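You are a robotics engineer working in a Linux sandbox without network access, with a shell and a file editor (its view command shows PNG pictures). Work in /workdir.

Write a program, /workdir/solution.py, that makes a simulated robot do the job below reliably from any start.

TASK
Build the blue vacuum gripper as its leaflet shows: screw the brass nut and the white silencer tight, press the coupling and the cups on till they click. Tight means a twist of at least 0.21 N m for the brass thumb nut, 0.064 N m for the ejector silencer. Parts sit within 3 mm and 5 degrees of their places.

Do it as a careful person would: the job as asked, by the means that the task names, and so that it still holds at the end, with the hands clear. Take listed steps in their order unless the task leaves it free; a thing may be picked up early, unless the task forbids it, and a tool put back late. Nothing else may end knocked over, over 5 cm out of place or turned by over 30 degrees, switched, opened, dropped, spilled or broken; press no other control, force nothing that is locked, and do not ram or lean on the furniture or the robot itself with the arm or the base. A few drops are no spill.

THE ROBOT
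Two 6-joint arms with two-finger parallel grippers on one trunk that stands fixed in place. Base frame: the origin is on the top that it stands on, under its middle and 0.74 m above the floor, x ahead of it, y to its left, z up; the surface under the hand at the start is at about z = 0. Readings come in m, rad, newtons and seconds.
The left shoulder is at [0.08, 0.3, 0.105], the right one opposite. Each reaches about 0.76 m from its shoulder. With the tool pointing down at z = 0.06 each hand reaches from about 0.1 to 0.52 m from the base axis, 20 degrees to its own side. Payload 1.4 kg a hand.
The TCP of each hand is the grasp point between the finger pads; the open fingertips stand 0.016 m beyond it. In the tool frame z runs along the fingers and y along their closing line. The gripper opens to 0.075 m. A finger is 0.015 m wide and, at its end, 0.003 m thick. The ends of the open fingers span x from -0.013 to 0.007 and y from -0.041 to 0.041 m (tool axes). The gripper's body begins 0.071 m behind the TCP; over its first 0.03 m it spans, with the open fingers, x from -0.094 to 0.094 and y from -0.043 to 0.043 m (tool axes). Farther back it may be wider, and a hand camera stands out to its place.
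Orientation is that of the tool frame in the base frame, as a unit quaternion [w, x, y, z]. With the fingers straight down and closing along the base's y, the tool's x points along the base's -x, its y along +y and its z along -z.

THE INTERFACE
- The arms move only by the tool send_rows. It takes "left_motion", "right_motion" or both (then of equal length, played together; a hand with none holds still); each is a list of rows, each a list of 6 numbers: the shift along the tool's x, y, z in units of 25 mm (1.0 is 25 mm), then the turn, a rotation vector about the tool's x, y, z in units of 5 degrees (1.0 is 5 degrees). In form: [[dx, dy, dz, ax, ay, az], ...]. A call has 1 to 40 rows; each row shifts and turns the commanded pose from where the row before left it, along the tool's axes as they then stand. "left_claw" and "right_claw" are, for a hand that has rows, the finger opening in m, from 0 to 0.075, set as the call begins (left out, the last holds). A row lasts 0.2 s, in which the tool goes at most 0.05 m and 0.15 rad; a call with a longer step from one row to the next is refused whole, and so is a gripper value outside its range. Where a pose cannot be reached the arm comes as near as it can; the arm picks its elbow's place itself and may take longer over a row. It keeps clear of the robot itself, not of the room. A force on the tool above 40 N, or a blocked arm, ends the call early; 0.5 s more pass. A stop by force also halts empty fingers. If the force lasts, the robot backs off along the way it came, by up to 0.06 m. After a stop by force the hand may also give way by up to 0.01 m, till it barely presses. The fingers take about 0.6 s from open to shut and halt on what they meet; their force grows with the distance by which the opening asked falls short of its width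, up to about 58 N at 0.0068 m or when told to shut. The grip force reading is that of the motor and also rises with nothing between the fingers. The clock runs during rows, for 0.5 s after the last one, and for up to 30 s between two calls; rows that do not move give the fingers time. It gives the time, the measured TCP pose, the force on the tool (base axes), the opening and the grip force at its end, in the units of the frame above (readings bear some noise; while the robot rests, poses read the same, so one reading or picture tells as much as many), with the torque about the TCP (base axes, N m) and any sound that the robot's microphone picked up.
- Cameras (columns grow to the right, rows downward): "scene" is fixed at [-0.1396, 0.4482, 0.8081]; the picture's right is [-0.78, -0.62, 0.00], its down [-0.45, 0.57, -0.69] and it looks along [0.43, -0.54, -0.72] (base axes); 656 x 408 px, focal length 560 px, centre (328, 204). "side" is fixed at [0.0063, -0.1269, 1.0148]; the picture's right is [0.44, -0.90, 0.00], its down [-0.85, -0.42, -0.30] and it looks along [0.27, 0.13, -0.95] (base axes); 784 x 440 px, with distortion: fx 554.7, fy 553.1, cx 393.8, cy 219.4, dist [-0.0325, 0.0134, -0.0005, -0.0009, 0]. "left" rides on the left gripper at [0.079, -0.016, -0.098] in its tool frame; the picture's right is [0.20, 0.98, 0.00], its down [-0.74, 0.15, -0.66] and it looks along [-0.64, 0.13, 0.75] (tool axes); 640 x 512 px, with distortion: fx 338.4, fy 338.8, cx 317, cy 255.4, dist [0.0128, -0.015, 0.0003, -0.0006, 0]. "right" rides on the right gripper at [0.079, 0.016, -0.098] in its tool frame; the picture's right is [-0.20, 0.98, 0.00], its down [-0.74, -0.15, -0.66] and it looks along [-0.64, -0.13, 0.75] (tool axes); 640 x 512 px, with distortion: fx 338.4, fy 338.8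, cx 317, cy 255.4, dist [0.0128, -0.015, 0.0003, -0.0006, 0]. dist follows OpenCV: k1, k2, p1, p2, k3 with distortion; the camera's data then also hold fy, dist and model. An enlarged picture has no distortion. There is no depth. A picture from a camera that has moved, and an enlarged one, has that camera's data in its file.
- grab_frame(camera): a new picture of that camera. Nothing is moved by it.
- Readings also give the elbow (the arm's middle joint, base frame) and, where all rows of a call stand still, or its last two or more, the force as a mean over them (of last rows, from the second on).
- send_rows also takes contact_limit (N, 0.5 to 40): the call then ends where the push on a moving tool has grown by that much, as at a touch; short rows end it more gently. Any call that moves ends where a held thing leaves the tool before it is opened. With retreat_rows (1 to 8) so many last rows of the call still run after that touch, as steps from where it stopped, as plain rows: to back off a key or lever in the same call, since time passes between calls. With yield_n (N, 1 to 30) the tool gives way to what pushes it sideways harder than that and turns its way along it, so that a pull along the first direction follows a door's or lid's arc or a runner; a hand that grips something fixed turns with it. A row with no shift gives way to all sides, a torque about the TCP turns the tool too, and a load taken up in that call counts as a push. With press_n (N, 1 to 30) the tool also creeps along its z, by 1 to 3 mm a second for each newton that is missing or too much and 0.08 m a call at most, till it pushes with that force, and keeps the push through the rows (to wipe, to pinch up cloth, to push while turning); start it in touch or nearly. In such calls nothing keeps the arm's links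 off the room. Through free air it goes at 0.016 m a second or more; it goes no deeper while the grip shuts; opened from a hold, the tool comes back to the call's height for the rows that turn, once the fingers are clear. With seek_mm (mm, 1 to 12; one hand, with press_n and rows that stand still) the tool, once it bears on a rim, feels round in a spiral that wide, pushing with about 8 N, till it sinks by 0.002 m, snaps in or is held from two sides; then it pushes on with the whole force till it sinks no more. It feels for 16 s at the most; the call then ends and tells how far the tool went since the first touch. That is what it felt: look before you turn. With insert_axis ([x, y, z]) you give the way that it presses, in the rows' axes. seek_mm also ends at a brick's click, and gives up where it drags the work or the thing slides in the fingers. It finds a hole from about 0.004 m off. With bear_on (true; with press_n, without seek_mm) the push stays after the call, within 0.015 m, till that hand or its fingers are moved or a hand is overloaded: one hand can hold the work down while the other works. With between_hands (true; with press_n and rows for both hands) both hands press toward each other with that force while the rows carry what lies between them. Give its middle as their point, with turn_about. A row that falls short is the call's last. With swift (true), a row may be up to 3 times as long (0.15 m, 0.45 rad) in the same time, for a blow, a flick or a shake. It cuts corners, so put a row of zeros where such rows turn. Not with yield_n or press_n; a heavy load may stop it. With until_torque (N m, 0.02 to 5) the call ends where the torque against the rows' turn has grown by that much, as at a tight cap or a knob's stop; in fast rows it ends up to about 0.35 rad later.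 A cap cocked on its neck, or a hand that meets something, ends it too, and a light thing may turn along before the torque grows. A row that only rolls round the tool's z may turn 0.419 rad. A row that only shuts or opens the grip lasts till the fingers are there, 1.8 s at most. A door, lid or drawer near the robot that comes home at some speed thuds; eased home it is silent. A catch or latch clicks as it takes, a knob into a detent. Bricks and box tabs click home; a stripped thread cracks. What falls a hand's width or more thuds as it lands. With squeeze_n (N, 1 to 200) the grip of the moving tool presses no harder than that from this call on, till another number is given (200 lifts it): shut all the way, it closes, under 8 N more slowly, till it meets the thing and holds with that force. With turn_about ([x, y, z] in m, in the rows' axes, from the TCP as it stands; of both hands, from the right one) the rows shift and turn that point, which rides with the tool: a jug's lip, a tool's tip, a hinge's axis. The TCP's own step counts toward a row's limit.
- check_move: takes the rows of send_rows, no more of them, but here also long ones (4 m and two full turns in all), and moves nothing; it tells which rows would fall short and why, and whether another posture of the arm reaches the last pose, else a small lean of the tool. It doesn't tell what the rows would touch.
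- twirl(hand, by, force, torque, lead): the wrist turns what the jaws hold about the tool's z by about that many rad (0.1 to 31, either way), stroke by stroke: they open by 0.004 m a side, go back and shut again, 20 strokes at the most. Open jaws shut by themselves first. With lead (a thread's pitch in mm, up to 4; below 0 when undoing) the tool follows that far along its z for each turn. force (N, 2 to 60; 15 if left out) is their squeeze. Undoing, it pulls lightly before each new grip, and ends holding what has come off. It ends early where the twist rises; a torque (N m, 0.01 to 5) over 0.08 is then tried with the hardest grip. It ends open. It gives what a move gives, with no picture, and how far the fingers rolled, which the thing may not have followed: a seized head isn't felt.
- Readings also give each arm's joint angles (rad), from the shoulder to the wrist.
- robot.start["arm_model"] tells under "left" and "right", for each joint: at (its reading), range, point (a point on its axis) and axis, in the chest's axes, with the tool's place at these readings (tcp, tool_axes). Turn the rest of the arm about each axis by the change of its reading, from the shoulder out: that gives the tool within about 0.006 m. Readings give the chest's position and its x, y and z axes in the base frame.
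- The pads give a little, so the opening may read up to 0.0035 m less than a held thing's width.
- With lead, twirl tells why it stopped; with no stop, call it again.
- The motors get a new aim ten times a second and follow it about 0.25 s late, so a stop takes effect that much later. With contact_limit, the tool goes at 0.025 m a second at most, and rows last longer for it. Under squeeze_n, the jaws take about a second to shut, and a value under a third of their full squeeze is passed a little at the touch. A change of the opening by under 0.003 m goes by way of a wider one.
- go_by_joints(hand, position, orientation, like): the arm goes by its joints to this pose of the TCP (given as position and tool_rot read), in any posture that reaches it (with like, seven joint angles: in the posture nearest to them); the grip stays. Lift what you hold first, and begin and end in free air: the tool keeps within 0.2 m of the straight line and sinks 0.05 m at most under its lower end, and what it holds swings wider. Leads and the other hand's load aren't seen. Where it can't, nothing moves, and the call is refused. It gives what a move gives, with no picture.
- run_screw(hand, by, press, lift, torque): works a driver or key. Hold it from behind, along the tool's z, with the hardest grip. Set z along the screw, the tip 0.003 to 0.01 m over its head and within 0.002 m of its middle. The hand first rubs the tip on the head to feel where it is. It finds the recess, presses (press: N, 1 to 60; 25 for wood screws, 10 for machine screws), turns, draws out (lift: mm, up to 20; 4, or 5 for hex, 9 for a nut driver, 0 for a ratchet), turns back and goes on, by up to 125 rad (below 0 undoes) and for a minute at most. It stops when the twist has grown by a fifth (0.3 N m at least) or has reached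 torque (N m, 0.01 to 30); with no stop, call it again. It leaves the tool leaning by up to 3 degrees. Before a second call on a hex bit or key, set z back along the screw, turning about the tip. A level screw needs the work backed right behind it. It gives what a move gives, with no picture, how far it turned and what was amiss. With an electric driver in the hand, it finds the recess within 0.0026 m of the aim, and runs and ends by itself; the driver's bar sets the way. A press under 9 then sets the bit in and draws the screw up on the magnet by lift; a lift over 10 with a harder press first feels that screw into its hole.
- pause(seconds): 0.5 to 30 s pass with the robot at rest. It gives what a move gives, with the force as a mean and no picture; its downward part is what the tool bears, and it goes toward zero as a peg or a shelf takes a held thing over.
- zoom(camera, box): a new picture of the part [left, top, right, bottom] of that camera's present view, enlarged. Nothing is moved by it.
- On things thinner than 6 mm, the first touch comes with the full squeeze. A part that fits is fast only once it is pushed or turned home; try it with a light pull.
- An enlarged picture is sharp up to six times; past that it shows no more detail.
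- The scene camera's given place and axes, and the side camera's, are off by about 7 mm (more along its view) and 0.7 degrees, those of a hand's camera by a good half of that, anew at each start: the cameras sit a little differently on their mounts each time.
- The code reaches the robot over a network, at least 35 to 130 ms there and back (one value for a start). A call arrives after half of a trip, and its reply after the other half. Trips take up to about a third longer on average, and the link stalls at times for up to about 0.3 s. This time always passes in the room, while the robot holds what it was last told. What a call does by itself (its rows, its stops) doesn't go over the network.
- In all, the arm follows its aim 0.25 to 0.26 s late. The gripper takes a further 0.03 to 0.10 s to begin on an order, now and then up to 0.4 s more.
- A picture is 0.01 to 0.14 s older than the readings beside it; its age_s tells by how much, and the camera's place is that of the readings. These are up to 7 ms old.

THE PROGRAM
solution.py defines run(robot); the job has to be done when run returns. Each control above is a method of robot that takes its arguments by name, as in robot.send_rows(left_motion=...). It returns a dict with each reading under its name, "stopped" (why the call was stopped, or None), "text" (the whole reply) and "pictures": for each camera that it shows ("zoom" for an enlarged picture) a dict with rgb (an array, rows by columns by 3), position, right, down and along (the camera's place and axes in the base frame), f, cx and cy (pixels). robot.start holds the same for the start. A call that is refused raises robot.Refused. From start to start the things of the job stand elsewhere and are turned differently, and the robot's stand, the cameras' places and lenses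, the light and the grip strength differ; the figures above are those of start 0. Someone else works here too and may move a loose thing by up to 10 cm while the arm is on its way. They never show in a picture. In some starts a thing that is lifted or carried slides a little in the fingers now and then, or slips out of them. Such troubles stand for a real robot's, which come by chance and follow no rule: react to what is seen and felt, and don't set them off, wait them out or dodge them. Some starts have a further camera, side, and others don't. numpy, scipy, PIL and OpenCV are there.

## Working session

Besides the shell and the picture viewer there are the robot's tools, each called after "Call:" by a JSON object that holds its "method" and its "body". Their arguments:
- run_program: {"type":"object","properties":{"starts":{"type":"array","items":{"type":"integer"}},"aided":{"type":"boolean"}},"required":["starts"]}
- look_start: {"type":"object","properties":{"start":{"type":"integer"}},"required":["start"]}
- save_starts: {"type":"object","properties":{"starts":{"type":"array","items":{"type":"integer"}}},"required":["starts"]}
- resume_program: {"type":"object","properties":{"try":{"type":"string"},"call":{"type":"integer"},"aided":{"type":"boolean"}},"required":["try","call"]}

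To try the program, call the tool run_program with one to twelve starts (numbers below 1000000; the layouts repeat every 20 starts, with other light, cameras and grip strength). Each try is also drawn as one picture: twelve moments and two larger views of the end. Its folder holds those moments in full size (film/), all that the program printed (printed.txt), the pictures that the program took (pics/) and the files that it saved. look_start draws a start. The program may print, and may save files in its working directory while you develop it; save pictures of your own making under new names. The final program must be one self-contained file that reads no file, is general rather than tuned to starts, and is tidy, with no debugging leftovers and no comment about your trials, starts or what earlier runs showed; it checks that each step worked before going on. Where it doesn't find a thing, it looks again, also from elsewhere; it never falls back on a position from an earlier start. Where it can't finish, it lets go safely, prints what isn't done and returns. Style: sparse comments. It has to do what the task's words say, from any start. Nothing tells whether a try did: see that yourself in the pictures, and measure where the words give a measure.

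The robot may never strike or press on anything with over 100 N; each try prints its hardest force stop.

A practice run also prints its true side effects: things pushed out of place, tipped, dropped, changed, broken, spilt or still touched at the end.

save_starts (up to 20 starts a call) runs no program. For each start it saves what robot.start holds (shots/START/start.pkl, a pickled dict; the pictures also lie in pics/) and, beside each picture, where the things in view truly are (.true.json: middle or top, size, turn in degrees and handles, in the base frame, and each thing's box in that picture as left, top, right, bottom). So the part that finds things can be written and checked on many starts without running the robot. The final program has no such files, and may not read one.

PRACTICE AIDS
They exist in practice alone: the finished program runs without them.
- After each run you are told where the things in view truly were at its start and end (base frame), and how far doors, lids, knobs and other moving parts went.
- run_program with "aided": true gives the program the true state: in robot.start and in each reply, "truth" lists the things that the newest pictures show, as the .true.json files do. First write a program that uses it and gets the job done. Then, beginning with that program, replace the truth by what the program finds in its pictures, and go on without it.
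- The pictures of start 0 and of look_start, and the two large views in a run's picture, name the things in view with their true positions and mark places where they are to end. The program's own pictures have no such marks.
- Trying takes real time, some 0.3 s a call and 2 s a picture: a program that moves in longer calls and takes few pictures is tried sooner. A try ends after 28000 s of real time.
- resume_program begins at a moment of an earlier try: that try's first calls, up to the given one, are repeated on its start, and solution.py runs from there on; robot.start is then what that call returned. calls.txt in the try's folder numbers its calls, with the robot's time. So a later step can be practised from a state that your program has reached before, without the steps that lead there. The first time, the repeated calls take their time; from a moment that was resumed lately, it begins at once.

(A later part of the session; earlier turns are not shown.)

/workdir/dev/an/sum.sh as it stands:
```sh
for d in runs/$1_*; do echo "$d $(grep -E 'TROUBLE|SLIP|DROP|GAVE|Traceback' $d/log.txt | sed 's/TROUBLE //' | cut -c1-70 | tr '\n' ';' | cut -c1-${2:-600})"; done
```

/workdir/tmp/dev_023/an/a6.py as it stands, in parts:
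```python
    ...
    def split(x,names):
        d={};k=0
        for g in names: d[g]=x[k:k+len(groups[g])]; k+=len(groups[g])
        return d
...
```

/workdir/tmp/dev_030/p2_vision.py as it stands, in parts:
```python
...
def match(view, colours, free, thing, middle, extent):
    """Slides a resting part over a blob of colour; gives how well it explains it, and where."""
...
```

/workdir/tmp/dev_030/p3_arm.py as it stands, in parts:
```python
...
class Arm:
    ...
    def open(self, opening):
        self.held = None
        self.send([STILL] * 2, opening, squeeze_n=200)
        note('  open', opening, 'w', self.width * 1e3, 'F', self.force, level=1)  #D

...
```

```bash
cd /workdir && sed -n 341,660p dev/p5_job.py
```

```text
        arm.ease([arm.tool()] * 4, (1.5, 0.5), touching=True)
        arm.open(max(arm.width, span(arm.held.name, arm.held.pose)) + 10 * MM)
        arm.lift(rise)

    def set_down(self, arm, plan):
        self.travel(arm, arm.joints_for(shifted(plan.release @ inverse(arm.held.pose), UP * 15 * MM)))
        self.see_held(arm, arm.look(apply(arm.tool(), arm.held.middle), 2 * arm.held.shape.reach + 0.02))
        thing, goal = arm.held.at(plan.rest), plan.release @ inverse(arm.held.pose)
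        arm.ease(steps(arm.tool(), goal, 7) + [goal] * 4, (1.8, 0.6), np.linspace(0, 1.5, 11), touching=True)
        thing.pose, thing.score = shifted(thing.pose, self.miss(arm, goal) * [1, 1, 0]), 0.5
        self.loose.append(thing)
        self.release(arm, thing.top + 5 * MM)

    def put_away(self, arm):
        """Sets the held part down at the nearest free spot, upright if possible."""
        plan = Plan(0, arm, None, 0, 0, arm.held.pose)
        for wanted in (0, (1, 2)):
            for place in self.spots(arm.held, arm.tool()[:3, 3]):
                ways = self.landings(arm.held, plan, place, wanted)
                if ways:
                    return self.set_down(arm, ways[0])
        raise Trouble(f'there is no place for the {arm.held.name}')

    def let_go(self, arm):
        """The last resort: lowers the held part onto whatever is under it."""
        if arm.held:
            q = arm.joints_for(shifted(arm.tool(), np.outer(np.arange(0, -0.3, -3 * MM), UP)), arm.q, margin=0.003)
            gaps = arm.gaps(np.nan_to_num(q), self.obstacles(arm), arm.width, arm.held)
            count = np.argmin(np.r_[reachable(q) & (gaps > min(gaps[0], 3 * MM) - MM), False])
            arm.follow(q[max(count - 1, 0) % 3:max(count, 1):3], touching=True)
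            self.release(arm)

    # -- fitting a part

    def miss(self, arm, goal):
        """Where the held part's foot is, from where that tool pose would put it."""
        return apply(arm.tool() - goal, arm.held.pose[:3, 3])

    def sight_seat(self, arm, seat):
        """Looks at the held part and the body together; gives the tool pose that seats the part."""
        name = arm.held.name
        view = arm.look() if name == 'plate' else arm.look(apply(self.body @ seat, UP * PART[name].entry), 0.115)
        self.see_held(arm, view)
        target = self.body @ seat
        if self.sight_body(arm, view, [arm.held.at(arm.tool() @ arm.held.pose)]) is not None:
            arm.calibrate(self.body)
            seen = arm.camera() @ arm.sightings[-1][1] @ seat
            note('seen-nominal', (seen - target)[:3, 3])  #D
            target = shifted(target, (seen - target)[:3, 3] / 2)
        note('align', name, difference(arm.tool() @ arm.held.pose, target) * 1e3)  #D
        return target @ inverse(arm.held.pose)

    def engage(self, arm, goal, pecks):
        """Sets the held part down lightly around its mate until it sinks in; gives the goal as felt, or None."""
        kind = PART[arm.held.name]
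        level, ahead = kind.entry, unit(cross(goal[:3, 1], UP))
        for a, b in pecks:
            offset = (a * ahead + b * cross(UP, ahead)) * MM
            for _ in range(4):
                over, under = (shifted(goal, offset + UP * z) for z in (level + 3 * MM, max(level - 9 * MM, 0)))
                arm.ease(steps(arm.tool(), over, 2) + [over] * 2 + steps(over, under, 6) + [under] * 2, (2.0, 0.9),
                         touching=True)
                miss = self.miss(arm, goal)
                note('peck', arm.held.name, offset, 'miss', miss, 'F', arm.force * 1.0, arm.heard)  #D
                if miss[2] < kind.caught and norm((miss - offset / 2)[:2]) < 2.5 * MM:
                    return shifted(goal, (miss + offset) * [0.3, 0.3, 0])
                if miss[2] > level - 4 * MM:
                    break
                level = miss[2]
            arm.correct(0.6 * (miss - offset) * [1, 1, 0])

    def press(self, arm, goal):
        """Pushes the part that has found its way in, harder and harder, until it is home."""
        kind = PART[arm.held.name]
        count = int(max(self.miss(arm, goal)[2], 0) / (3 * MM)) + 1
        path = steps(arm.tool(), goal, count) + [goal] * 3
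        for force in (6, 11, 15, 19, 24, 29) if kind.clicks else (3, 6, 9):
            arm.ease(path, (1.6, 0.7), np.linspace(force - 3, force, len(path)), touching=True)
            path, miss = [goal] * 4, self.miss(arm, goal)
            note('press', force, miss, 'F', arm.force * 1.0, arm.heard)  #D
            if miss[2] < 2 * MM and (not kind.clicks or 'snap' in arm.heard or 'click' in arm.heard):
                return True
            if norm(miss[:2]) > 3.5 * MM or force > 10 and miss[2] > kind.caught - 1.8 * MM:
                return False
        return miss[2] < 1 * MM and self.started is not None  # it may have clicked before this grip

    def seat_of(self, thing):
        return frame([*thing.pose[:2, 3], PART[thing.name].seats[0, 2, 3]], thing.pose[:3, :3])

    def height(self):
        return self.started.pose[2, 3] - self.seat_of(self.started)[2, 3]

    def set_height(self, height):
        self.started.pose = shifted(self.seat_of(self.started), UP * max(height, 0))

    def inspect(self, arm):
        """Looks how high the started part stands over its seat; gives how sure that is."""
        thing, kind = self.started, PART[self.started.name]
        view = arm.look(apply(self.body, thing.middle), 0.16 if thing.name == 'plate' else 0.11)
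        seen = self.sight_body(arm, view, placed([thing], self.body))
        if seen is not None:
            arm.calibrate(self.body)
        spread, fits = (0.6 * MM, 0.6 * MM, 5 * MM, 1.5 * DEG, 1.5 * DEG, DEG), []
        for body in (self.body,) if seen is None else (seen, self.body):
            others = arm.fingers() + placed(BODY[:1] + self.fitted, body)
            for rise in np.array([0, 2, -2, 4.5]) * MM:
                guess = thing.at(body @ shifted(thing.pose, UP * rise))
                fit = fit_pose([view], [guess], others, 0, spread, max(kind.rough, 1.5 * MM))
                fits.append((fit.support + 0.1 * (rise == 0), fit, (inverse(body @ self.seat_of(thing)) @ fit.pose)[2, 3]))
            if fits[0][1].support > 0.65:
                break
        _, fit, height = max(fits, key=lambda result: result[0])
        show(view, 'fitted', [thing.at(fit.pose)], others, f'{fit.support:.2f}')  #D
        note('INSPECT', thing.name, np.array([f[1].support for f in fits]), fit.count, 'height', height * 1e3, 'was', self.height() * 1e3)  #D
        if fit.support < 0.45:
            return fit_pose([view], placed([thing], self.body), others, 4 * MM, (2 * MM, DEG), kind.rough).support - 0.1
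        self.set_height(height)
        return fit.support

    def verify(self, arm):
        """Makes sure that the started part is still on its mate."""
        thing, support = self.started, self.inspect(arm)
        if support < 0.45:
            arm.lift(0.012, opening=WIDEST, wait=2)
            support = max(support, self.inspect(arm))
        if support < 0.3:
            self.started = None
            self.suspect(self.body[:3, 3], 0.15)
            raise Trouble(f'the {thing.name} did not stay in its place')
        if self.height() > PART[thing.name].caught + 1.5 * MM:
            self.abandon(f'the {thing.name} has not gone in')

    def abandon(self, reason):
        """Counts the started part as loose again."""
        self.loose += placed([self.started], self.body)
        self.started = None
        raise Trouble(reason)

    def accept(self):
        if self.height() > 2.5 * MM:
            raise Trouble(f'the {self.started.name} is not home')
        self.set_height(0)
        self.fitted.append(self.started)
        self.started, self.setbacks, self.barred = None, 0, []

    def fit(self, arm):
        name, kind = arm.held.name, PART[arm.held.name]
        cost, seat = self.placing(arm, name, arm.held.pose)
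        if not np.isfinite(cost):
            raise Trouble(f'the {name} cannot be fitted as it is held')
        over = shifted(self.body @ seat @ inverse(arm.held.pose), UP * (kind.entry + HOVER))
        self.travel(arm, arm.joints_for(over))
        goal, arm.heard = self.sight_seat(arm, seat), ''
        for pecks in PECKS:
            over = shifted(goal, UP * (kind.entry + 4 * MM))
            arm.ease(steps(arm.tool(), over, 4) + [over] * 5)
            goal = self.sight_seat(arm, seat)
            felt = self.engage(arm, goal, pecks)
            if felt is not None and (kind.twist or self.press(arm, felt)):
                self.started = arm.held.at(shifted(seat, UP * max(self.miss(arm, felt)[2], 0)))
                return self.finish(arm)
        arm.lift(kind.entry + HOVER)
        raise Trouble(f'the {name} would not go into its place')

    def finish(self, arm):
        if PART[self.started.name].twist:
            self.screw(arm)
            arm.lift(0.03)
        else:
            self.release(arm)
        self.verify(arm)
        self.accept()

    def resume(self):
        """Takes hold of the started part anew and brings it home."""
        thing, kind = self.started, PART[self.started.name]
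        options = [(*self.placing(arm, thing.name, kind.hold, [self.seat_of(thing)]), arm) for arm in self.arms]
        cost, seat, arm = min(options, key=lambda option: option[0])
        if not np.isfinite(cost):
            raise Trouble(f'no hand can get at the {thing.name}')
        thing.pose, goal = shifted(seat, UP * self.height()), self.body @ seat @ inverse(kind.hold)
        self.travel(arm, arm.joints_for(shifted(goal, UP * (kind.entry + HOVER))), kind.opening)
        self.verify(arm)
        arm.move(shifted(goal, UP * self.height()), opening=kind.opening)
        arm.settle(shifted(goal, UP * self.height()), 1.5 * MM)
        arm.held, arm.heard = thing.at(kind.hold), ''
        if not kind.twist:
            arm.shut(28)
            if not self.holds(arm) or not self.press(arm, goal):
                raise Trouble(f'the {thing.name} would not go home')
        self.finish(arm)

    # -- screwing

    def turn(self, arm, hold, spins, pitch=0.0, **options):
        """Turns the hand about the started part, sinking with it by that much for each rad."""
        heights = np.maximum(self.height() + (spins - spins[0]) * pitch, 0)
        seats = self.seat_of(self.started) @ frame(np.outer(heights, UP)) @ spun(spins)
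        self.set_height(heights[-1])
        arm.follow(arm.path(self.body @ seats[1:] @ inverse(hold), near=False), wait=1, **options)

    def wind(self, arm, spins, push, need):
        """Makes one stroke, in short steps near the seat; true once the twist has twice been what is needed."""
        done, firm, least = 0, 0, 4
        while done < len(spins) - 1 and firm < 2:
            count = max(int((self.height() - 1.5 * MM) / LEAD / -spins[1]), least)
            self.turn(arm, arm.held.pose, spins[done:done + count + 1], LEAD, push=push, touching=True)
            done, firm = done + count, firm + (arm.twist() > need)
            least = 1 if arm.twist() > need else 2 if arm.twist() > 0.4 * need + 0.03 else 4
            note('wind', done, 'h', self.height() * 1e3, 'twist', arm.twist(), 'of', need, 'M', arm.moment * 1e3, 'F', arm.force * 10, 'e', (arm.aim - arm.motor) * 1e3, 'w', arm.width * 1e3, arm.reply[arm.side + '_finger_force'], arm.heard)  #D
            if not self.holds(arm):
                return False
        return firm == 2

    def screw(self, arm):
        """Screws the started part down, with a grip that slips at a twist well over the one it needs."""
        name, kind = self.started.name, PART[self.started.name]
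        spins = -np.arange(25) * 8 * DEG
        tools = self.body @ self.seat_of(self.started) @ spun(spins) @ inverse(arm.held.pose)
        free = np.isfinite(self.rate(arm, tools, kind.entry, kind.opening))
        spins = spins[:max(np.argmin(np.r_[free, False]) - 1, 0) // 2 * 2 + 1]
        if len(spins) < 7:
            raise Trouble(f'there is no room to turn the {name}')
        note('span', spins[-1] / DEG, 'height', self.height() * 1e3)  #D
        squeeze, margin, start = 7.5 * kind.twist / kind.width, 1.6, self.height()
        for stroke in range(int(1.5 * kind.entry / LEAD / -spins[-1])):
            arm.shut(squeeze)
            if not self.holds(arm):
                raise Trouble(f'the fingers missed the {name}')
            seated, tight = self.height() < 0.1 * MM, False
            try:
                tight = self.wind(arm, spins, 2.0 * (self.height() > start - 1.5 * MM), margin * kind.twist + 0.02)
            except Trouble as trouble:
                note('SLIP', trouble)  #D
                if 'left the tool' not in str(trouble):
                    raise
            arm.open(kind.opening)
            if tight:
                return
            if seated:
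                squeeze, margin = min(1.2 * squeeze, 2 * 7.5 * kind.twist / kind.width), max(margin - 0.1, 1.15)
            here = np.argmin(norm(difference(tools[:len(spins)], arm.tool())[:, 3:]))
            self.turn(arm, kind.hold, np.r_[spins[here], spins[:here:2][::-1], 0], swift=True)
            if stroke % 2 == 0 or self.height() < 1.5 * MM:
                self.inspect(arm)
            if -spins[-1] * stroke * LEAD > 2.5 * MM and self.height() > max(start - 1 * MM, 3 * MM):
                self.abandon(f'the thread of the {name} does not take')
            arm.held = self.started.at(kind.hold)
        raise Trouble(f'the {name} would not come tight')

    # -- the whole

    def missing(self, name):
        return len(self.free_seats(name)) - sum(thing.name == name for thing in self.loose)

    def advance(self, name):
        """Fits one part of that kind, or moves it to where it can be fitted from."""
        mark(self, name)  #D
        if self.started:
            return self.resume()
        if not self.survey(lambda: self.missing(name) <= 0, 0.3) and self.missing(name) == len(self.free_seats(name)):
            self.doubt[:], self.setbacks = 1, self.setbacks + 1
            raise Trouble(f'the {name} was not found')
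        thing, plan = self.choose(name)
        self.pick(thing, plan)
        if plan.release is None:
            self.fit(plan.arm)
        else:
            self.set_down(plan.arm, plan)

    def recover(self):
        """Leaves both hands empty."""
        for arm in self.arms:
            if self.started and arm.held:
                self.release(arm)
            elif self.holds(arm):
                self.put_away(arm)
            elif arm.held is not None:
                self.suspect(arm.tool()[:3, 3] * [1, 1, 0], 0.1)
                arm.open(PART[arm.held.name].opening)

    def complete(self, name):
        reason = 'it was moved about in vain'
        for _ in range(10 + 4 * len(PART[name].seats)):
            try:
                self.recover()
                self.advance(name)
            except Trouble as trouble:
                note('TROUBLE', trouble)  #D
                reason, self.setbacks = trouble, self.setbacks + 0.5
            if not self.free_seats(name):
                return
            if self.setbacks > 4:
                break
        raise Trouble(reason)

    def build(self):
        self.start()
        self.survey(lambda: all(self.missing(name) <= 0 for name in PART), 2.0)
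        for name in PART:
            self.complete(name)

    def leave(self):
        last = [partial(step, arm) for step in (self.let_go, self.park) for arm in self.arms]
        for step in [self.recover] * 2 + last:
            try:
                step()
            except Trouble as trouble:
                print(f'While clearing up: {trouble}.')


def run(robot):
    job = Job(robot)
    try:
        job.build()
    except Trouble as trouble:
        print(f'Stopped: {trouble}.')
    job.leave()
    left = [f'{len(job.free_seats(name))} x {name}' for name in PART if job.free_seats(name)]
    print('Not fitted: ' + ', '.join(left) + '.' if left else 'The gripper is built.')
```

```bash
cd /workdir && sh dev/an/sum.sh 030 | cut -c1-160; cat dev/an/seg.sh; cat dev/an/off.py; cat dev/debug.py
```

```text
runs/030_start122 
runs/030_start123 [221 #113] the stem is not where it was seen;[403 #187] the nut is not where it was seen;[756 #346] the coupling is not where it was seen;[102
runs/030_start124 
runs/030_start126 
runs/030_start127 [228 #126] the right arm was stopped: stopped in row 5 (right hand): t;
runs/030_start128 [146 #78] the stem would not go into its place;[541 #288] the silencer is not where it was seen;
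runs/030_start129 
runs/030_start132 [254 #134] the plate is not where it was seen;
runs/030_start133 
runs/030_start134 
runs/030_start135 
runs/030_start58 
grep -v '^  ' runs/$1/log.txt | awk -F'[][ ]' "\$2>=$2 && \$2<=$3" | sed 's/np.float64//g; s/  */ /g' | grep -vE "${5:-MARK|seen-nom}" | cut -c1-${4:-140}
import pickle,os,sys,glob,cv2,numpy as np
os.chdir('/tmp')
exec(open('/workdir/solution.py').read())
KEEP=False
def load(run,n):
    f=glob.glob(f'/workdir/runs/{run}/v{n:03d}_*.pkl')[0]
    d,pose,things,others=pickle.load(open(f,'rb'))
    d=dict(d); d['rgb']=cv2.imdecode(d['png'],1)
    v=View(d,pose)
    fing=[Thing('finger',Block(c),p) for n_,p,c in others if n_=='finger']
    return v,things,fing
def draw(v,things,others=(),z=1,box=None,joined=False):
    im=(255*(v.pic['rgb'][:,:,::-1]/255.)**.7).astype(np.uint8).copy()
    im=cv2.resize(im,None,fx=z,fy=z,interpolation=cv2.INTER_CUBIC)
    P=[]
    for g in ([things] if joined else [[t] for t in things]):
        for p in outline(v,g,others)[1]:
            P.append(p); cv2.circle(im,tuple((((p+.5)*z-.5)*8).round().astype(int).tolist()),10,(0,0,255),-1,16,3)
    if box and P:
        c=((np.min(P,0)+np.max(P,0))/2*z); im=cv2.getRectSubPix(im,(box,box),tuple(c.tolist()))
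    return im
def sheet(ims,n):
    while len(ims)%n: ims.append(0*ims[0])
    cv2.imwrite('/tmp/v.png',np.vstack([np.hstack(ims[k:k+n]) for k in range(0,len(ims),n)]))
def ck(run,n):
    return _load(open(glob.glob(f"/workdir/runs/{run}/ck_{n}_*.pkl")[0],"rb").read(),None)
def fit_shape(make,p0,steps,cases,rounds=4):
    """cases: (view, pose, others, spread)"""
    p=np.array(p0,float); poses=[c[1] for c in cases]
    def score(p,keep=False):
        sh=make(p); tot=0
        for i,(v,_,o,sp) in enumerate(cases):
            f=fit_pose([v],[Thing('x',sh,poses[i])],o,0,sp,0.8*MM)
            if keep: poses[i]=f.pose
            _,px,nr=outline(v,[Thing('x',sh,f.pose)],o)
            c=norm(sample(v.signal,(px+nr)[None])-sample(v.signal,(px-nr)[None]))[0]
            tot+=(c/(c+.7)).mean()
        return tot/len(cases)
    best=score(p,True)
    for r in range(rounds):
        for k,s in enumerate(steps):
            for d in (1,-1):
                while s:
                    q=p.copy(); q[k]+=d*s/(1+r)
                    sc=score(q)
                    if sc>best+1e-4: p=q; best=max(sc,score(p,True))
                    else: break
        print(r,round(best,3),np.round(p,2).tolist(),flush=True)
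    return p,poses
_ck=ck
def ck(run,n):
    j=_ck(run,n)
    if not hasattr(j,'leaflet'):
        j.leaflet=Leaflet()
        for f in sorted(glob.glob(f'/workdir/runs/{run}/v*_observe.pkl'))[:12]:
            v=load(run,int(f.split('/')[-1][1:4]))[0]; j.leaflet.observe(v,j.body,v.colours()['mat'])
    if not hasattr(j,'barred'): j.barred=[]
    return j

_ck2=ck
def ck(run,n):
    j=_ck2(run,n)
    for a in j.arms: a.camera_middle=np.array([86, 16 * a.inward, -106]) * MM
    return j


# ---- debugging
import time as _time, pickle as _pickle, os as _os
np.set_printoptions(precision=1, suppress=True, linewidth=250)
_state = dict(n=0, t=0.0, calls=0, truth=None)
def note(*a, level=0):
    with open('log.txt', 'a') as f:
        f.write(f"{'  ' * level}[{_state['t']:.0f} #{_state['calls']}] " + ' '.join(
            (np.array2string(x * 1e3) + 'mm' if x.shape == (3,) and np.abs(x).max() < 0.8 and a[0] != '  moved' and a[0] != '  eased' and a[0] != 'F' and a[0] != '  grip' else np.array2string(x, precision=2 if np.abs(x).max() < 1.5 else 1)) if isinstance(x, np.ndarray) else f'{x:.3g}' if isinstance(x, float) else str(x) for x in a) + '\n')
_View = View.__init__
def _init(s, picture, pose=None):
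    _View(s, picture, pose); s.pic = picture
View.__init__ = _init
def show(view, tag, things=(), others=(), text='', free=None, joined=False):
    im = (255 * (view.pic['rgb'][:, :, ::-1] / 255.) ** .7).astype(np.uint8).copy()
    if free is not None: im[~free] = im[~free] * 0.6 + np.array([40, 0, 40])
    for group in ([list(things)] if tag in ('body',) else [[t] for t in things]):
        if group:
            for p in outline(view, group, others)[1]: cv2.circle(im, tuple((p * 8).round().astype(int).tolist()), 6, (0, 0, 255), -1, 16, 3)
    _state['n'] += 1
    cv2.putText(im, f"{_state['n']} #{_state['calls']} {tag} {text}", (4, 24), 0, .8, (255, 0, 255), 2)
    cv2.imwrite(f"v{_state['n']:03d}_{tag}.jpg", im, [1, 88])
    if KEEP:
        d = {k: v for k, v in view.pic.items() if k != 'rgb'}; d['png'] = cv2.imencode('.webp', view.pic['rgb'], [64, 97])[1]
        _pickle.dump((d, view.pose, [(t.name, t.pose) for t in things], [(t.name, t.pose, t.shape.corners if t.name == 'finger' else None) for t in others]), open(f"v{_state['n']:03d}_{tag}.pkl", 'wb'))
KEEP = True
class Spy:
    def __init__(s, robot): s._r = robot; s.start = robot.start; s.Refused = robot.Refused
    def __getattr__(s, name):
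        def call(**k):
            r = getattr(s._r, name)(**k); _state['calls'] += 1; _state['t'] = r.get('t', _state['t'])
            if 'truth' in r: _state['truth'] = r['truth']
            with open('texts.txt', 'a') as f: f.write(f"#{_state['calls']} {name} { {a: (len(b) if a.endswith('motion') else b) for a, b in k.items()} } " + ' | '.join(l for l in r.get('text', '').split('\n') if not l.startswith(('left_', 'right_', 'chest', 't:'))) [:700] + '\n')
            return r
        return call
class _P(_pickle.Pickler):
    def persistent_id(s, o):
        if isinstance(o, Spy): return ('robot',)
        if isinstance(o, type) and globals().get(o.__name__) is o and o.__module__ == Job.__module__: return ('class', o.__name__)
        for k, v in SHAPES.items():
            if o is v: return ('shape', k)
        if isinstance(o, np.ndarray) and o.size > 400000: return ('none',)
def mark(job, tag):
    with open(f"ck_{_state['calls']}_{tag}.pkl", 'wb') as f: _P(f).dump(job)
    note('MARK', tag)
def _load(data, robot):
    import io
    class U(_pickle.Unpickler):
        def persistent_load(s, p):
            return robot if p[0] == 'robot' else globals()[p[1]] if p[0] == 'class' else SHAPES[p[1]] if p[0] == 'shape' else None
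    return U(io.BytesIO(data)).load()
Arm.__hash__ = lambda s: id(s) >> 4
_run = run
_RESUME = None
def run(robot):
    t = _time.process_time()
    try:
        if _RESUME:
            import base64, zlib
            _state['calls'] = _RESUME[0]
            resumed(_load(zlib.decompress(base64.b85decode(_RESUME[1])), Spy(robot)))
        else: _run(Spy(robot))
    except Exception:
        import traceback; note(traceback.format_exc()); print(traceback.format_exc()[-500:])
    note('cpu', _time.process_time() - t)
```

```bash
cd /workdir && sh dev/an/seg.sh 030_start123 205 240 170; echo; sh dev/an/seg.sh 030_start123 390 420 170; echo; sh dev/an/seg.sh 030_start123 745 770 170; echo; sh dev/an/seg.sh 030_start128 530 555 170; echo; sh dev/an/seg.sh 030_start132 240 275 170
```

```text
[221 #111] part stem [(0.37), (0.24)] 56 [ 38.5 -170.4 11.7]mm [ 0.1 1.9 0.1 -0.2 0. 75.1]
[221 #112] observe left 54 ['rac0', 'cup0', 'cup0', 'pla0', 'cup0', 'cup0', 'cou0', 'nut0', 'ste99', 'sil0']
[221 #113] part stem [(0.27), (0.22)] 41 [ 37.2 -170.9 12. ]mm [ 0.2 -0.2 0.4 0.4 0.2 45.1]
[221 #113] TROUBLE the stem is not where it was seen
[240 #117] observe right 133 ['rac0', 'cup0', 'cup0', 'pla0', 'cup0', 'cup0', 'cou0', 'nut0', 'sil0', 'ste99']
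[240 #117] PLAN stem shifting [ 32.5 -153.5 7.8]mm left 12.2 tilt 30 [ 140.4 -192. 11.6]mm

[390 #177] peck plate [-0. 0. 0.]mm miss [ 0.2 -0.7 13.6]mm F [-0.2 -1.5 0.2] 
[392 #178] press 3 [-0.3 -0. 0.7]mm F [-0.8 0.2 1. ] 
[396 #182] body right 0.79 118 [ 0.6 0.4 0.1 -2.8 14.9 -2. ]
[396 #182] INSPECT plate [0.47 0.35 0.45 0.27 0.55 0.58 0.44 0.46] 92 height 2.06 was 0.717
[396 #182] PLAN nut direct [239.1 125. 7.5]mm right 7.6 tilt 0 None
[403 #186] part nut [(0.03), (0.03)] 3 [235.7 131.7 4.6]mm [-3.5 6.8 4.6 -0.1 -0.2 0. ]
[403 #187] observe right 102 ['rac0', 'cup0', 'cup0', 'cup0', 'cup0', 'cou90', 'sil0']
[403 #187] TROUBLE the nut is not where it was seen
[411 #190] observe right 149 ['rac0', 'cup0', 'cup0', 'cup0', 'cup0', 'cou90', 'sil0', 'nut0']
[411 #190] PLAN nut direct [326.8 116.9 7.5]mm right 15.7 tilt 0 None

[756 #345] part coupling [(0.05), (0.07)] 5 [137.5 -72.7 10.4]mm [-4.6 4.8 2. -0. 0. 25.9]
[756 #346] observe right 101 ['rac0', 'cup0', 'cup0', 'cup0', 'cup0']
[756 #346] TROUBLE the coupling is not where it was seen
[761 #349] observe right 165 ['rac0', 'cup0', 'cup0', 'cup0', 'cup0']
[764 #351] observe right 105 ['rac0', 'cup0', 'cup0', 'cup0', 'cup0', 'cou90']
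[764 #351] PLAN coupling shifting [ 195.3 -260.4 8.4]mm right 8.7 tilt 10 [ 113.3 -136.6 8.5]mm

[531 #278] wind 8 h 1.32 twist 0.101 of 0.356 M [220. 100. 130.] F [-19. -25. -7.] e [ -7.4 11.4 -10.1 5.4 -13.8 21.4] w 28.7 53.8 
[532 #279] wind 12 h 1.2 twist 0.29 of 0.356 M [-20. -30. 310.] F [-25. -12. 11.] e [-12.1 12.4 -10.8 5.1 -11.6 43.5] w 28.7 54.4 
[533 #280] wind 14 h 1.15 twist 0.493 of 0.356 M [-230. 130. 550.] F [27. 28. 24.] e [-15.8 -10.2 10.6 -7. -9.5 62. ] w 28.7 53.8 
[534 #281] wind 15 h 1.12 twist 0.605 of 0.356 M [-20. 10. 660.] F [18. 13. 31.] e [-19.2 -7.9 8.6 -5.4 -11.5 74.5] w 28.7 54.1 
[537 #284] body right 1 58 [ 0.2 -0.7 0.3 -3. -0.1 -0.1]
[537 #284] INSPECT nut [0.6 0.54 0.56 0.27 0.62 0.62 0.63 0.42] 68 height 0.391 was 1.12
[537 #284] PLAN silencer direct [ 221.3 -313.6 14.5]mm right 5 tilt 0 None
[541 #287] part silencer [(0.01), (0.0)] 1 [ 224.4 -318. 4.6]mm [ 3. -4.4 4.6 -0.1 0.1 0. ]
[541 #288] observe right 141 ['rac0', 'cup0', 'cou0', 'cup0', 'cup0', 'cup0', 'sil0']
[541 #288] TROUBLE the silencer is not where it was seen
[541 #288] PLAN silencer direct [ 189.8 -385.4 14.5]mm right 5.7 tilt 0 None
[550 #292] part silencer [(0.85), (0.44)] 127 [ 190.7 -384.6 -1.8]mm [ 0.9 0.8 -1.8 -1.5 -8.8 -0. ]
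[550 #293] observe right 306 ['rac0', 'cup0', 'cou0', 'cup0', 'cup0', 'cup0', 'sil1']
[554 #294] in tool [ 0.3 -0.4 1.7 4.1 -7.1 -1.8]

[241 #127] body left 0.87 132 [-0.4 -0.4 0.7 -4.9 11.4 0.6]
[241 #127] INSPECT stem [0.74 0.74 0.75 0.41] 101 height -0.432 was 0
[241 #127] PLAN plate direct [ 293.8 -288.5 4.5]mm right 5.4 tilt 0 None
[254 #132] part plate [(0.25)] 59 [ 294.9 -287.7 1. ]mm [ 1.1 0.8 1. -1.8 0.2 -26. ]
[254 #133] observe right 106 ['rac0', 'cup0', 'cup0', 'sil0', 'cup0', 'nut0', 'cup0', 'cou0', 'pla0']
[254 #134] part plate [(0.29)] 68 [ 294.8 -287.6 1.1]mm [ 3.1 2.3 1.1 -3.6 1.9 -31.1]
[254 #134] TROUBLE the plate is not where it was seen
[264 #137] observe right 163 ['rac0', 'cup0', 'cup0', 'sil0', 'cup0', 'nut0', 'cup0', 'cou0', 'pla0']
[264 #137] PLAN plate direct [ 293.2 -287.5 4.6]mm right 5.7 tilt 0 None
[270 #140] part plate [(0.93)] 217 [ 292.5 -286.4 1.1]mm [-0.7 1.1 1. -4.8 1.8 -3.2]
[270 #141] observe right 141 ['rac0', 'cup0', 'cup0', 'sil0', 'cup0', 'nut0', 'cup0', 'cou0', 'pla0']
[275 #142] in tool [0.5 0.2 2.1 0. 0.5 5.4]
```

```bash
cd /workdir && cat dev/at.py; python dev/at.py 3 030_start123:111,112,113 030_start132:132,133,134
```

```text
# at.py cols run:call[,call..] ... -> sheet of the pictures taken at those calls
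import sys,re,glob,cv2,numpy as np
TAG={'observe':'observe','part':'part','held':'held','body':'body','INSPECT':'fitted'}
def index(run):
    out={}; k={}
    for l in open(f'/workdir/runs/{run}/log.txt'):
        m=re.match(r'\[(\d+) #(\d+)\] (\w+)',l)
        if m and m[3] in TAG:
            t=TAG[m[3]]; fs=sorted(glob.glob(f'/workdir/runs/{run}/v*_{t}.jpg')); i=k.get(t,0); k[t]=i+1
            if i<len(fs): out.setdefault(int(m[2]),fs[i])
    return out
if __name__=='__main__':
    ims=[]
    for a in sys.argv[2:]:
        run,calls=a.split(':'); ix=index(run)
        for c in calls.split(','):
            c=min((k for k in ix if k>=int(c))); ims.append(cv2.resize(cv2.imread(ix[c]),(640,512)))
    n=int(sys.argv[1])
    while len(ims)%n: ims.append(0*ims[0])
    cv2.imwrite('/tmp/v.png',np.vstack([np.hstack(ims[k:k+n]) for k in range(0,len(ims),n)]))
```

View /tmp/v.png

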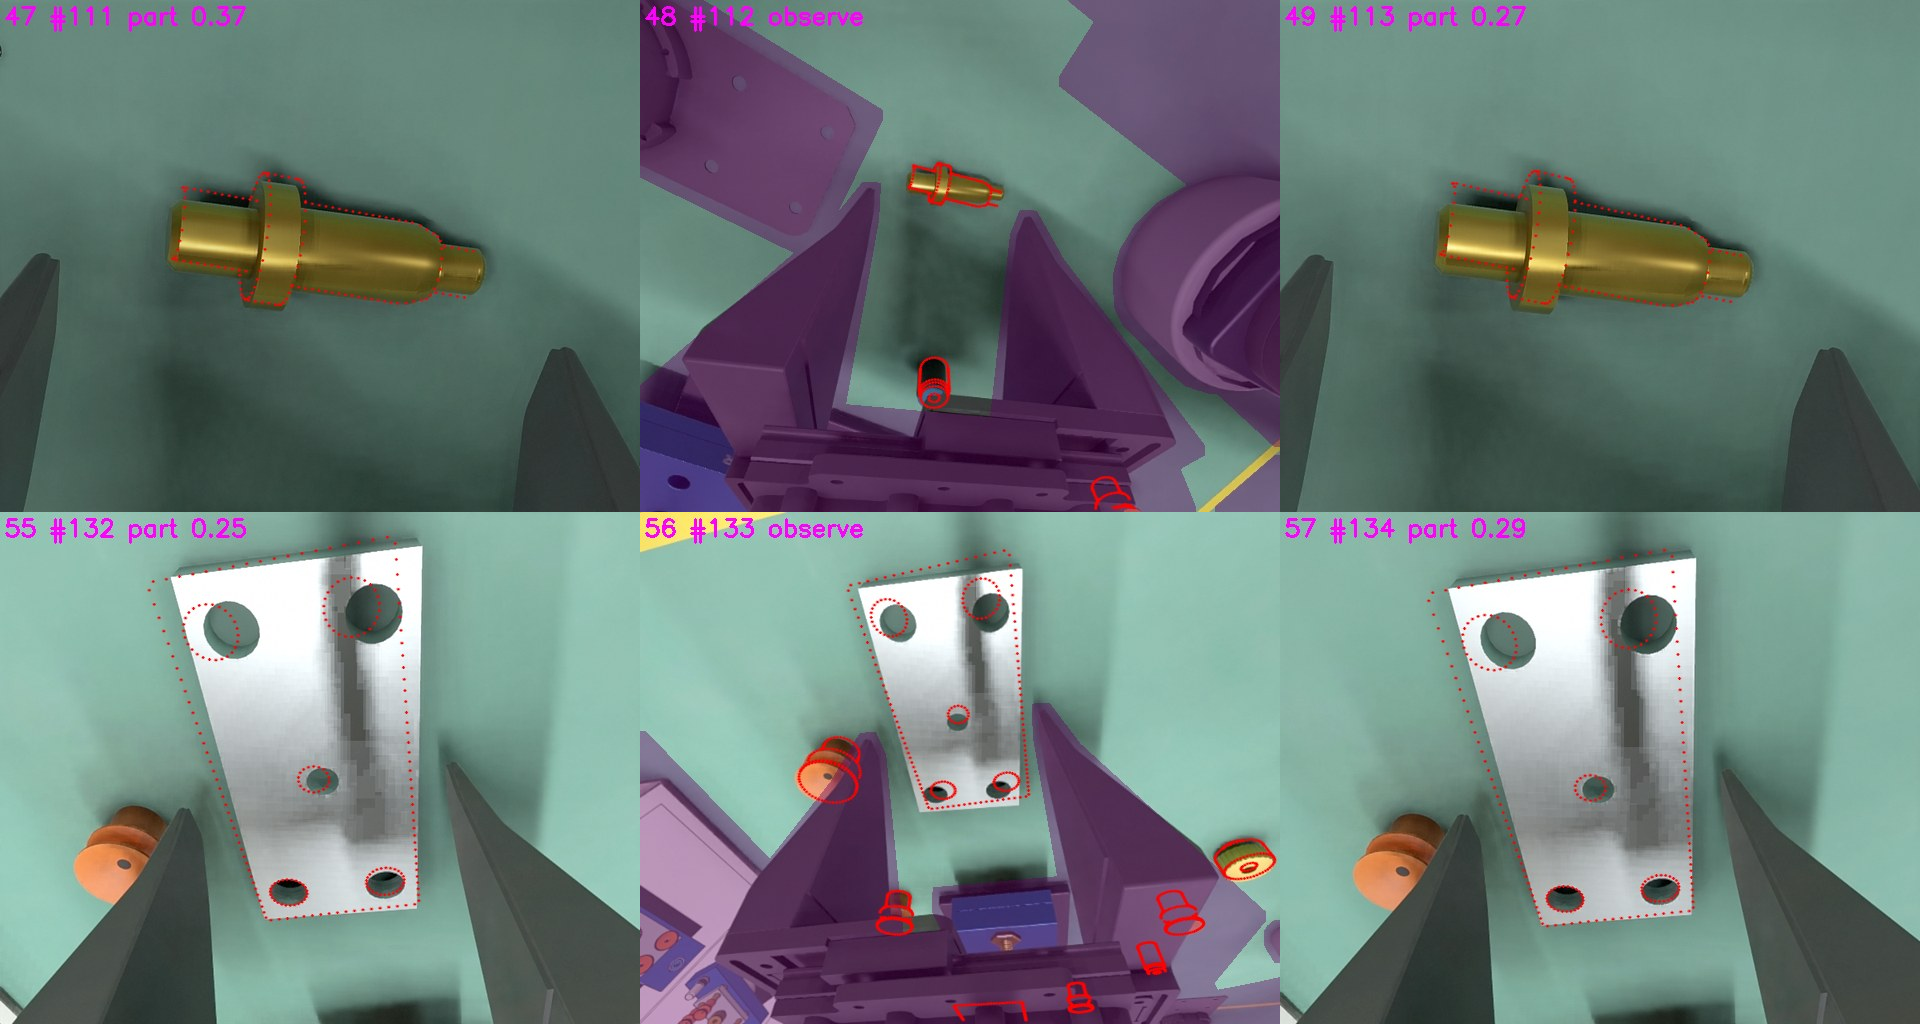

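```bash
cd /workdir && cat > dev/an/sup.py <<'E'
import sys,re,glob,numpy as np,collections
D=collections.defaultdict(list)
for r in sys.argv[1:]:
  for f in glob.glob(f'/workdir/runs/{r}_*/log.txt'):
    for l in open(f):
        m=re.match(r'\[\d+ #(\d+)\] (held|part|INSPECT) (\w+) \[(.*?)\]',l.replace('np.float64',''))
        if m:
            s=[float(x) for x in re.findall(r'[\d.]+',m[4])]
            D[m[2],m[3]].append((max(s),f.split('/')[3],m[1]))
for k in sorted(D):
    v=np.array([x[0] for x in D[k]]); print(k,len(v),np.percentile(v,[0,2,5,10,25,50,90]).round(2), [f'{b[9:]}:{c}' for a,b,c in sorted(D[k])[:5]])
E
python dev/an/sup.py 028 030
```

```text
('INSPECT', 'coupling') 19 [0.71 0.71 0.71 0.73 0.84 0.88 0.93] ['101:311', '37:316', '105:316', '57:318', '132:344']
('INSPECT', 'cup') 78 [0.57 0.63 0.66 0.68 0.71 0.75 0.81] ['37:368', '105:371', '134:407', '133:376', '110:358']
('INSPECT', 'nut') 155 [0.55 0.57 0.59 0.6  0.63 0.67 0.75] ['57:171', '135:173', '135:191', '105:175', '105:184']
('INSPECT', 'plate') 19 [0.58 0.66 0.77 0.83 0.89 0.91 0.94] ['123:182', '101:137', '128:198', '124:140', '110:146']
('INSPECT', 'silencer') 92 [0.68 0.7  0.7  0.71 0.76 0.81 0.89] ['105:285', '37:294', '105:272', '126:301', '133:288']
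('INSPECT', 'stem') 76 [0.18 0.24 0.42 0.68 0.75 0.82 0.92] ['58:93', '38:100', '132:102', '37:99', '105:58']
('held', 'coupling') 61 [0.72 0.75 0.8  0.85 0.89 0.93 0.97] ['123:361', '37:308', '37:306', '105:309', '123:381']
('held', 'cup') 242 [0.54 0.6  0.64 0.69 0.77 0.84 0.98] ['135:347', '105:362', '135:345', '129:425', '37:362']
('held', 'nut') 60 [0.53 0.55 0.63 0.66 0.74 0.82 0.89] ['38:210', '38:206', '38:212', '132:173', '132:175']
('held', 'plate') 60 [0.56 0.57 0.59 0.62 0.82 0.9  0.95] ['129:143', '129:146', '122:148', '122:150', '129:148']
('held', 'silencer') 61 [0.47 0.64 0.74 0.75 0.77 0.83 0.93] ['38:302', '57:242', '105:255', '57:246', '134:265']
('held', 'stem') 244 [0.23 0.56 0.61 0.65 0.74 0.81 0.9 ] ['123:128', '123:132', '128:53', '128:55', '37:45']
('part', 'coupling') 22 [0.07 0.33 0.69 0.73 0.8  0.86 0.92] ['123:345', '105:298', '37:297', '135:291', '57:296']
('part', 'cup') 78 [0.55 0.57 0.6  0.88 0.92 0.94 0.96] ['123:504', '127:351', '133:338', '123:563', '134:366']
('part', 'nut') 22 [0.03 0.08 0.19 0.7  0.74 0.81 0.9 ] ['123:186', '38:198', '128:202', '123:193', '134:165']
('part', 'plate') 22 [0.25 0.27 0.32 0.81 0.85 0.92 0.96] ['132:132', '132:134', '128:178', '127:132', '127:118']
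('part', 'silencer') 22 [0.01 0.3  0.71 0.71 0.79 0.82 0.9 ] ['128:287', '105:244', '132:250', '127:240', '111:234']
('part', 'stem') 81 [0.27 0.49 0.62 0.66 0.73 0.8  0.9 ] ['123:113', '123:111', '37:102', '37:56', '105:39']
```

```bash
cd /workdir && sh dev/an/seg.sh 030_start128 70 150 150 'MARK|seen-nom|body|observe' | head -50
```

```text
[70 #39] PLAN stem direct [ 427.5 -265.2 23.5]mm right 3.6 tilt 0 None
[74 #41] part stem [(0.91), (0.34)] 128 [ 427.9 -266. -1.1]mm [ 0.4 -0.8 -1.1 6. -0.3 -0. ]
[85 #46] in tool [-1.4 0.5 0.1 1.1 -1.1 -5.6]
[88 #49] held stem [(0.2), (0.41), (0.36), (0.58), (0.4)] 26 [-12.2 -0. 37.7]mm [ -11.9 -0. -1.4 -1.5 -284.8 -0.2] axis [282.3 -1.5]
[98 #53] held stem [(0.4), (0.26), (0.25), (0.36), (0.28)] 17 [-12.4 0. 37.7]mm [-0.2 0.1 -0. 0.9 4.9 0.3] axis [277.6 -0.6]
[98 #53] align stem [ 1.1 -0.5 20.6 -0.5 -3.5 -2.6]
[103 #55] held stem [(0.37), (0.52), (0.25), (0.26), (0.37)] 32 [-4.5 -0.6 43.3]mm [ 7.8 -0.5 5.6 -1.5 270.5 -0.2] axis [15.7 -3.1]
[103 #55] align stem [ -7.7 -6.3 12.9 -144. 234.2 0.1]
[109 #56] peck stem [0. 0. 0.]mm miss [-0.4 -0.6 6.7]mm F [-0.1 0.8 3.5] 
[111 #57] press 3 [-0.5 -0. 6.2]mm F [0.5 0.5 7.7] 
[112 #58] press 6 [-0.6 0.3 5.9]mm F [-0.3 -0.8 9.3] 
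[113 #59] press 9 [-0.4 0.1 5.7]mm F [ 2.4 1.8 13.8] 
[116 #61] held stem [(0.62)] 37 [-4.2 -0.6 43.2]mm [ 0.2 -0. -0.1 -0.5 12.2 -0. ] axis [ 3.5 -3.5]
[116 #61] align stem [ -2.6 -0.7 14.4 -13.4 9.7 3.9]
[119 #62] peck stem [0. 0. 0.]mm miss [-0.6 -0.1 7.1]mm F [0.4 0.1 1.2] 
[121 #63] press 3 [-0.1 0. 6.7]mm F [2.6 0.9 9.1] 
[122 #64] press 6 [-0.2 -0.3 6.1]mm F [ 0.6 -0.1 9.3] 
[124 #65] press 9 [-0.3 -0.3 6. ]mm F [ 2. 2.3 12.7] 
[126 #67] held stem [(0.72)] 44 [-3.8 -0.6 42.9]mm [ 0.4 0. -0.3 -0.5 12.9 0. ] axis [-9.4 -4. ]
[126 #67] align stem [-1.5 -0.7 16.2 -7.6 13.4 0.9]
[130 #68] peck stem [1.2 1.5 0. ]mm miss [2. 2. 7.4]mm F [4.3 1.5 3.6] 
[131 #69] press 3 [0.7 1.2 6.8]mm F [0.1 0.6 6.7] 
[133 #70] press 6 [0.8 1.4 6.4]mm F [ 1.2 -0.6 8.8] 
[134 #71] press 9 [0.7 1.5 6. ]mm F [ 0.7 -1.7 12.5] 
[136 #73] held stem [(0.75)] 46 [-3.6 -0.6 42.7]mm [ 0.15 0.02 -0.24 0.37 -1.44 -0. ] axis [-8. -3.7]
[136 #73] align stem [-0.8 -0.2 15.3 1.6 -2.1 -0. ]
[140 #74] peck stem [ 1. -2.4 -0. ]mm miss [ 2. -1.2 7.5]mm F [0.1 0.5 2.6] 
[142 #75] press 3 [0.9 0.6 7. ]mm F [0.8 0.2 7. ] 
[143 #76] press 6 [0.7 0.6 6.6]mm F [-0.6 0.1 9.4] 
[144 #77] press 9 [0.7 0.7 6.5]mm F [ 0.3 -0.1 13.3] 
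[146 #78] TROUBLE the stem would not go into its place
[149 #81] held stem [(0.56)] 34 [-3.6 -0.6 42.5]mm [ 0.01 -0. -0.12 -0.01 -0.4 0. ] axis [-7.6 -3.7]
```

```bash
cd /workdir && python dev/at.py 3 030_start128:49,55,73 030_start123:128,132,504 030_start135:347 028_start105:362 030_start129:143
```

```text
(no output)
```

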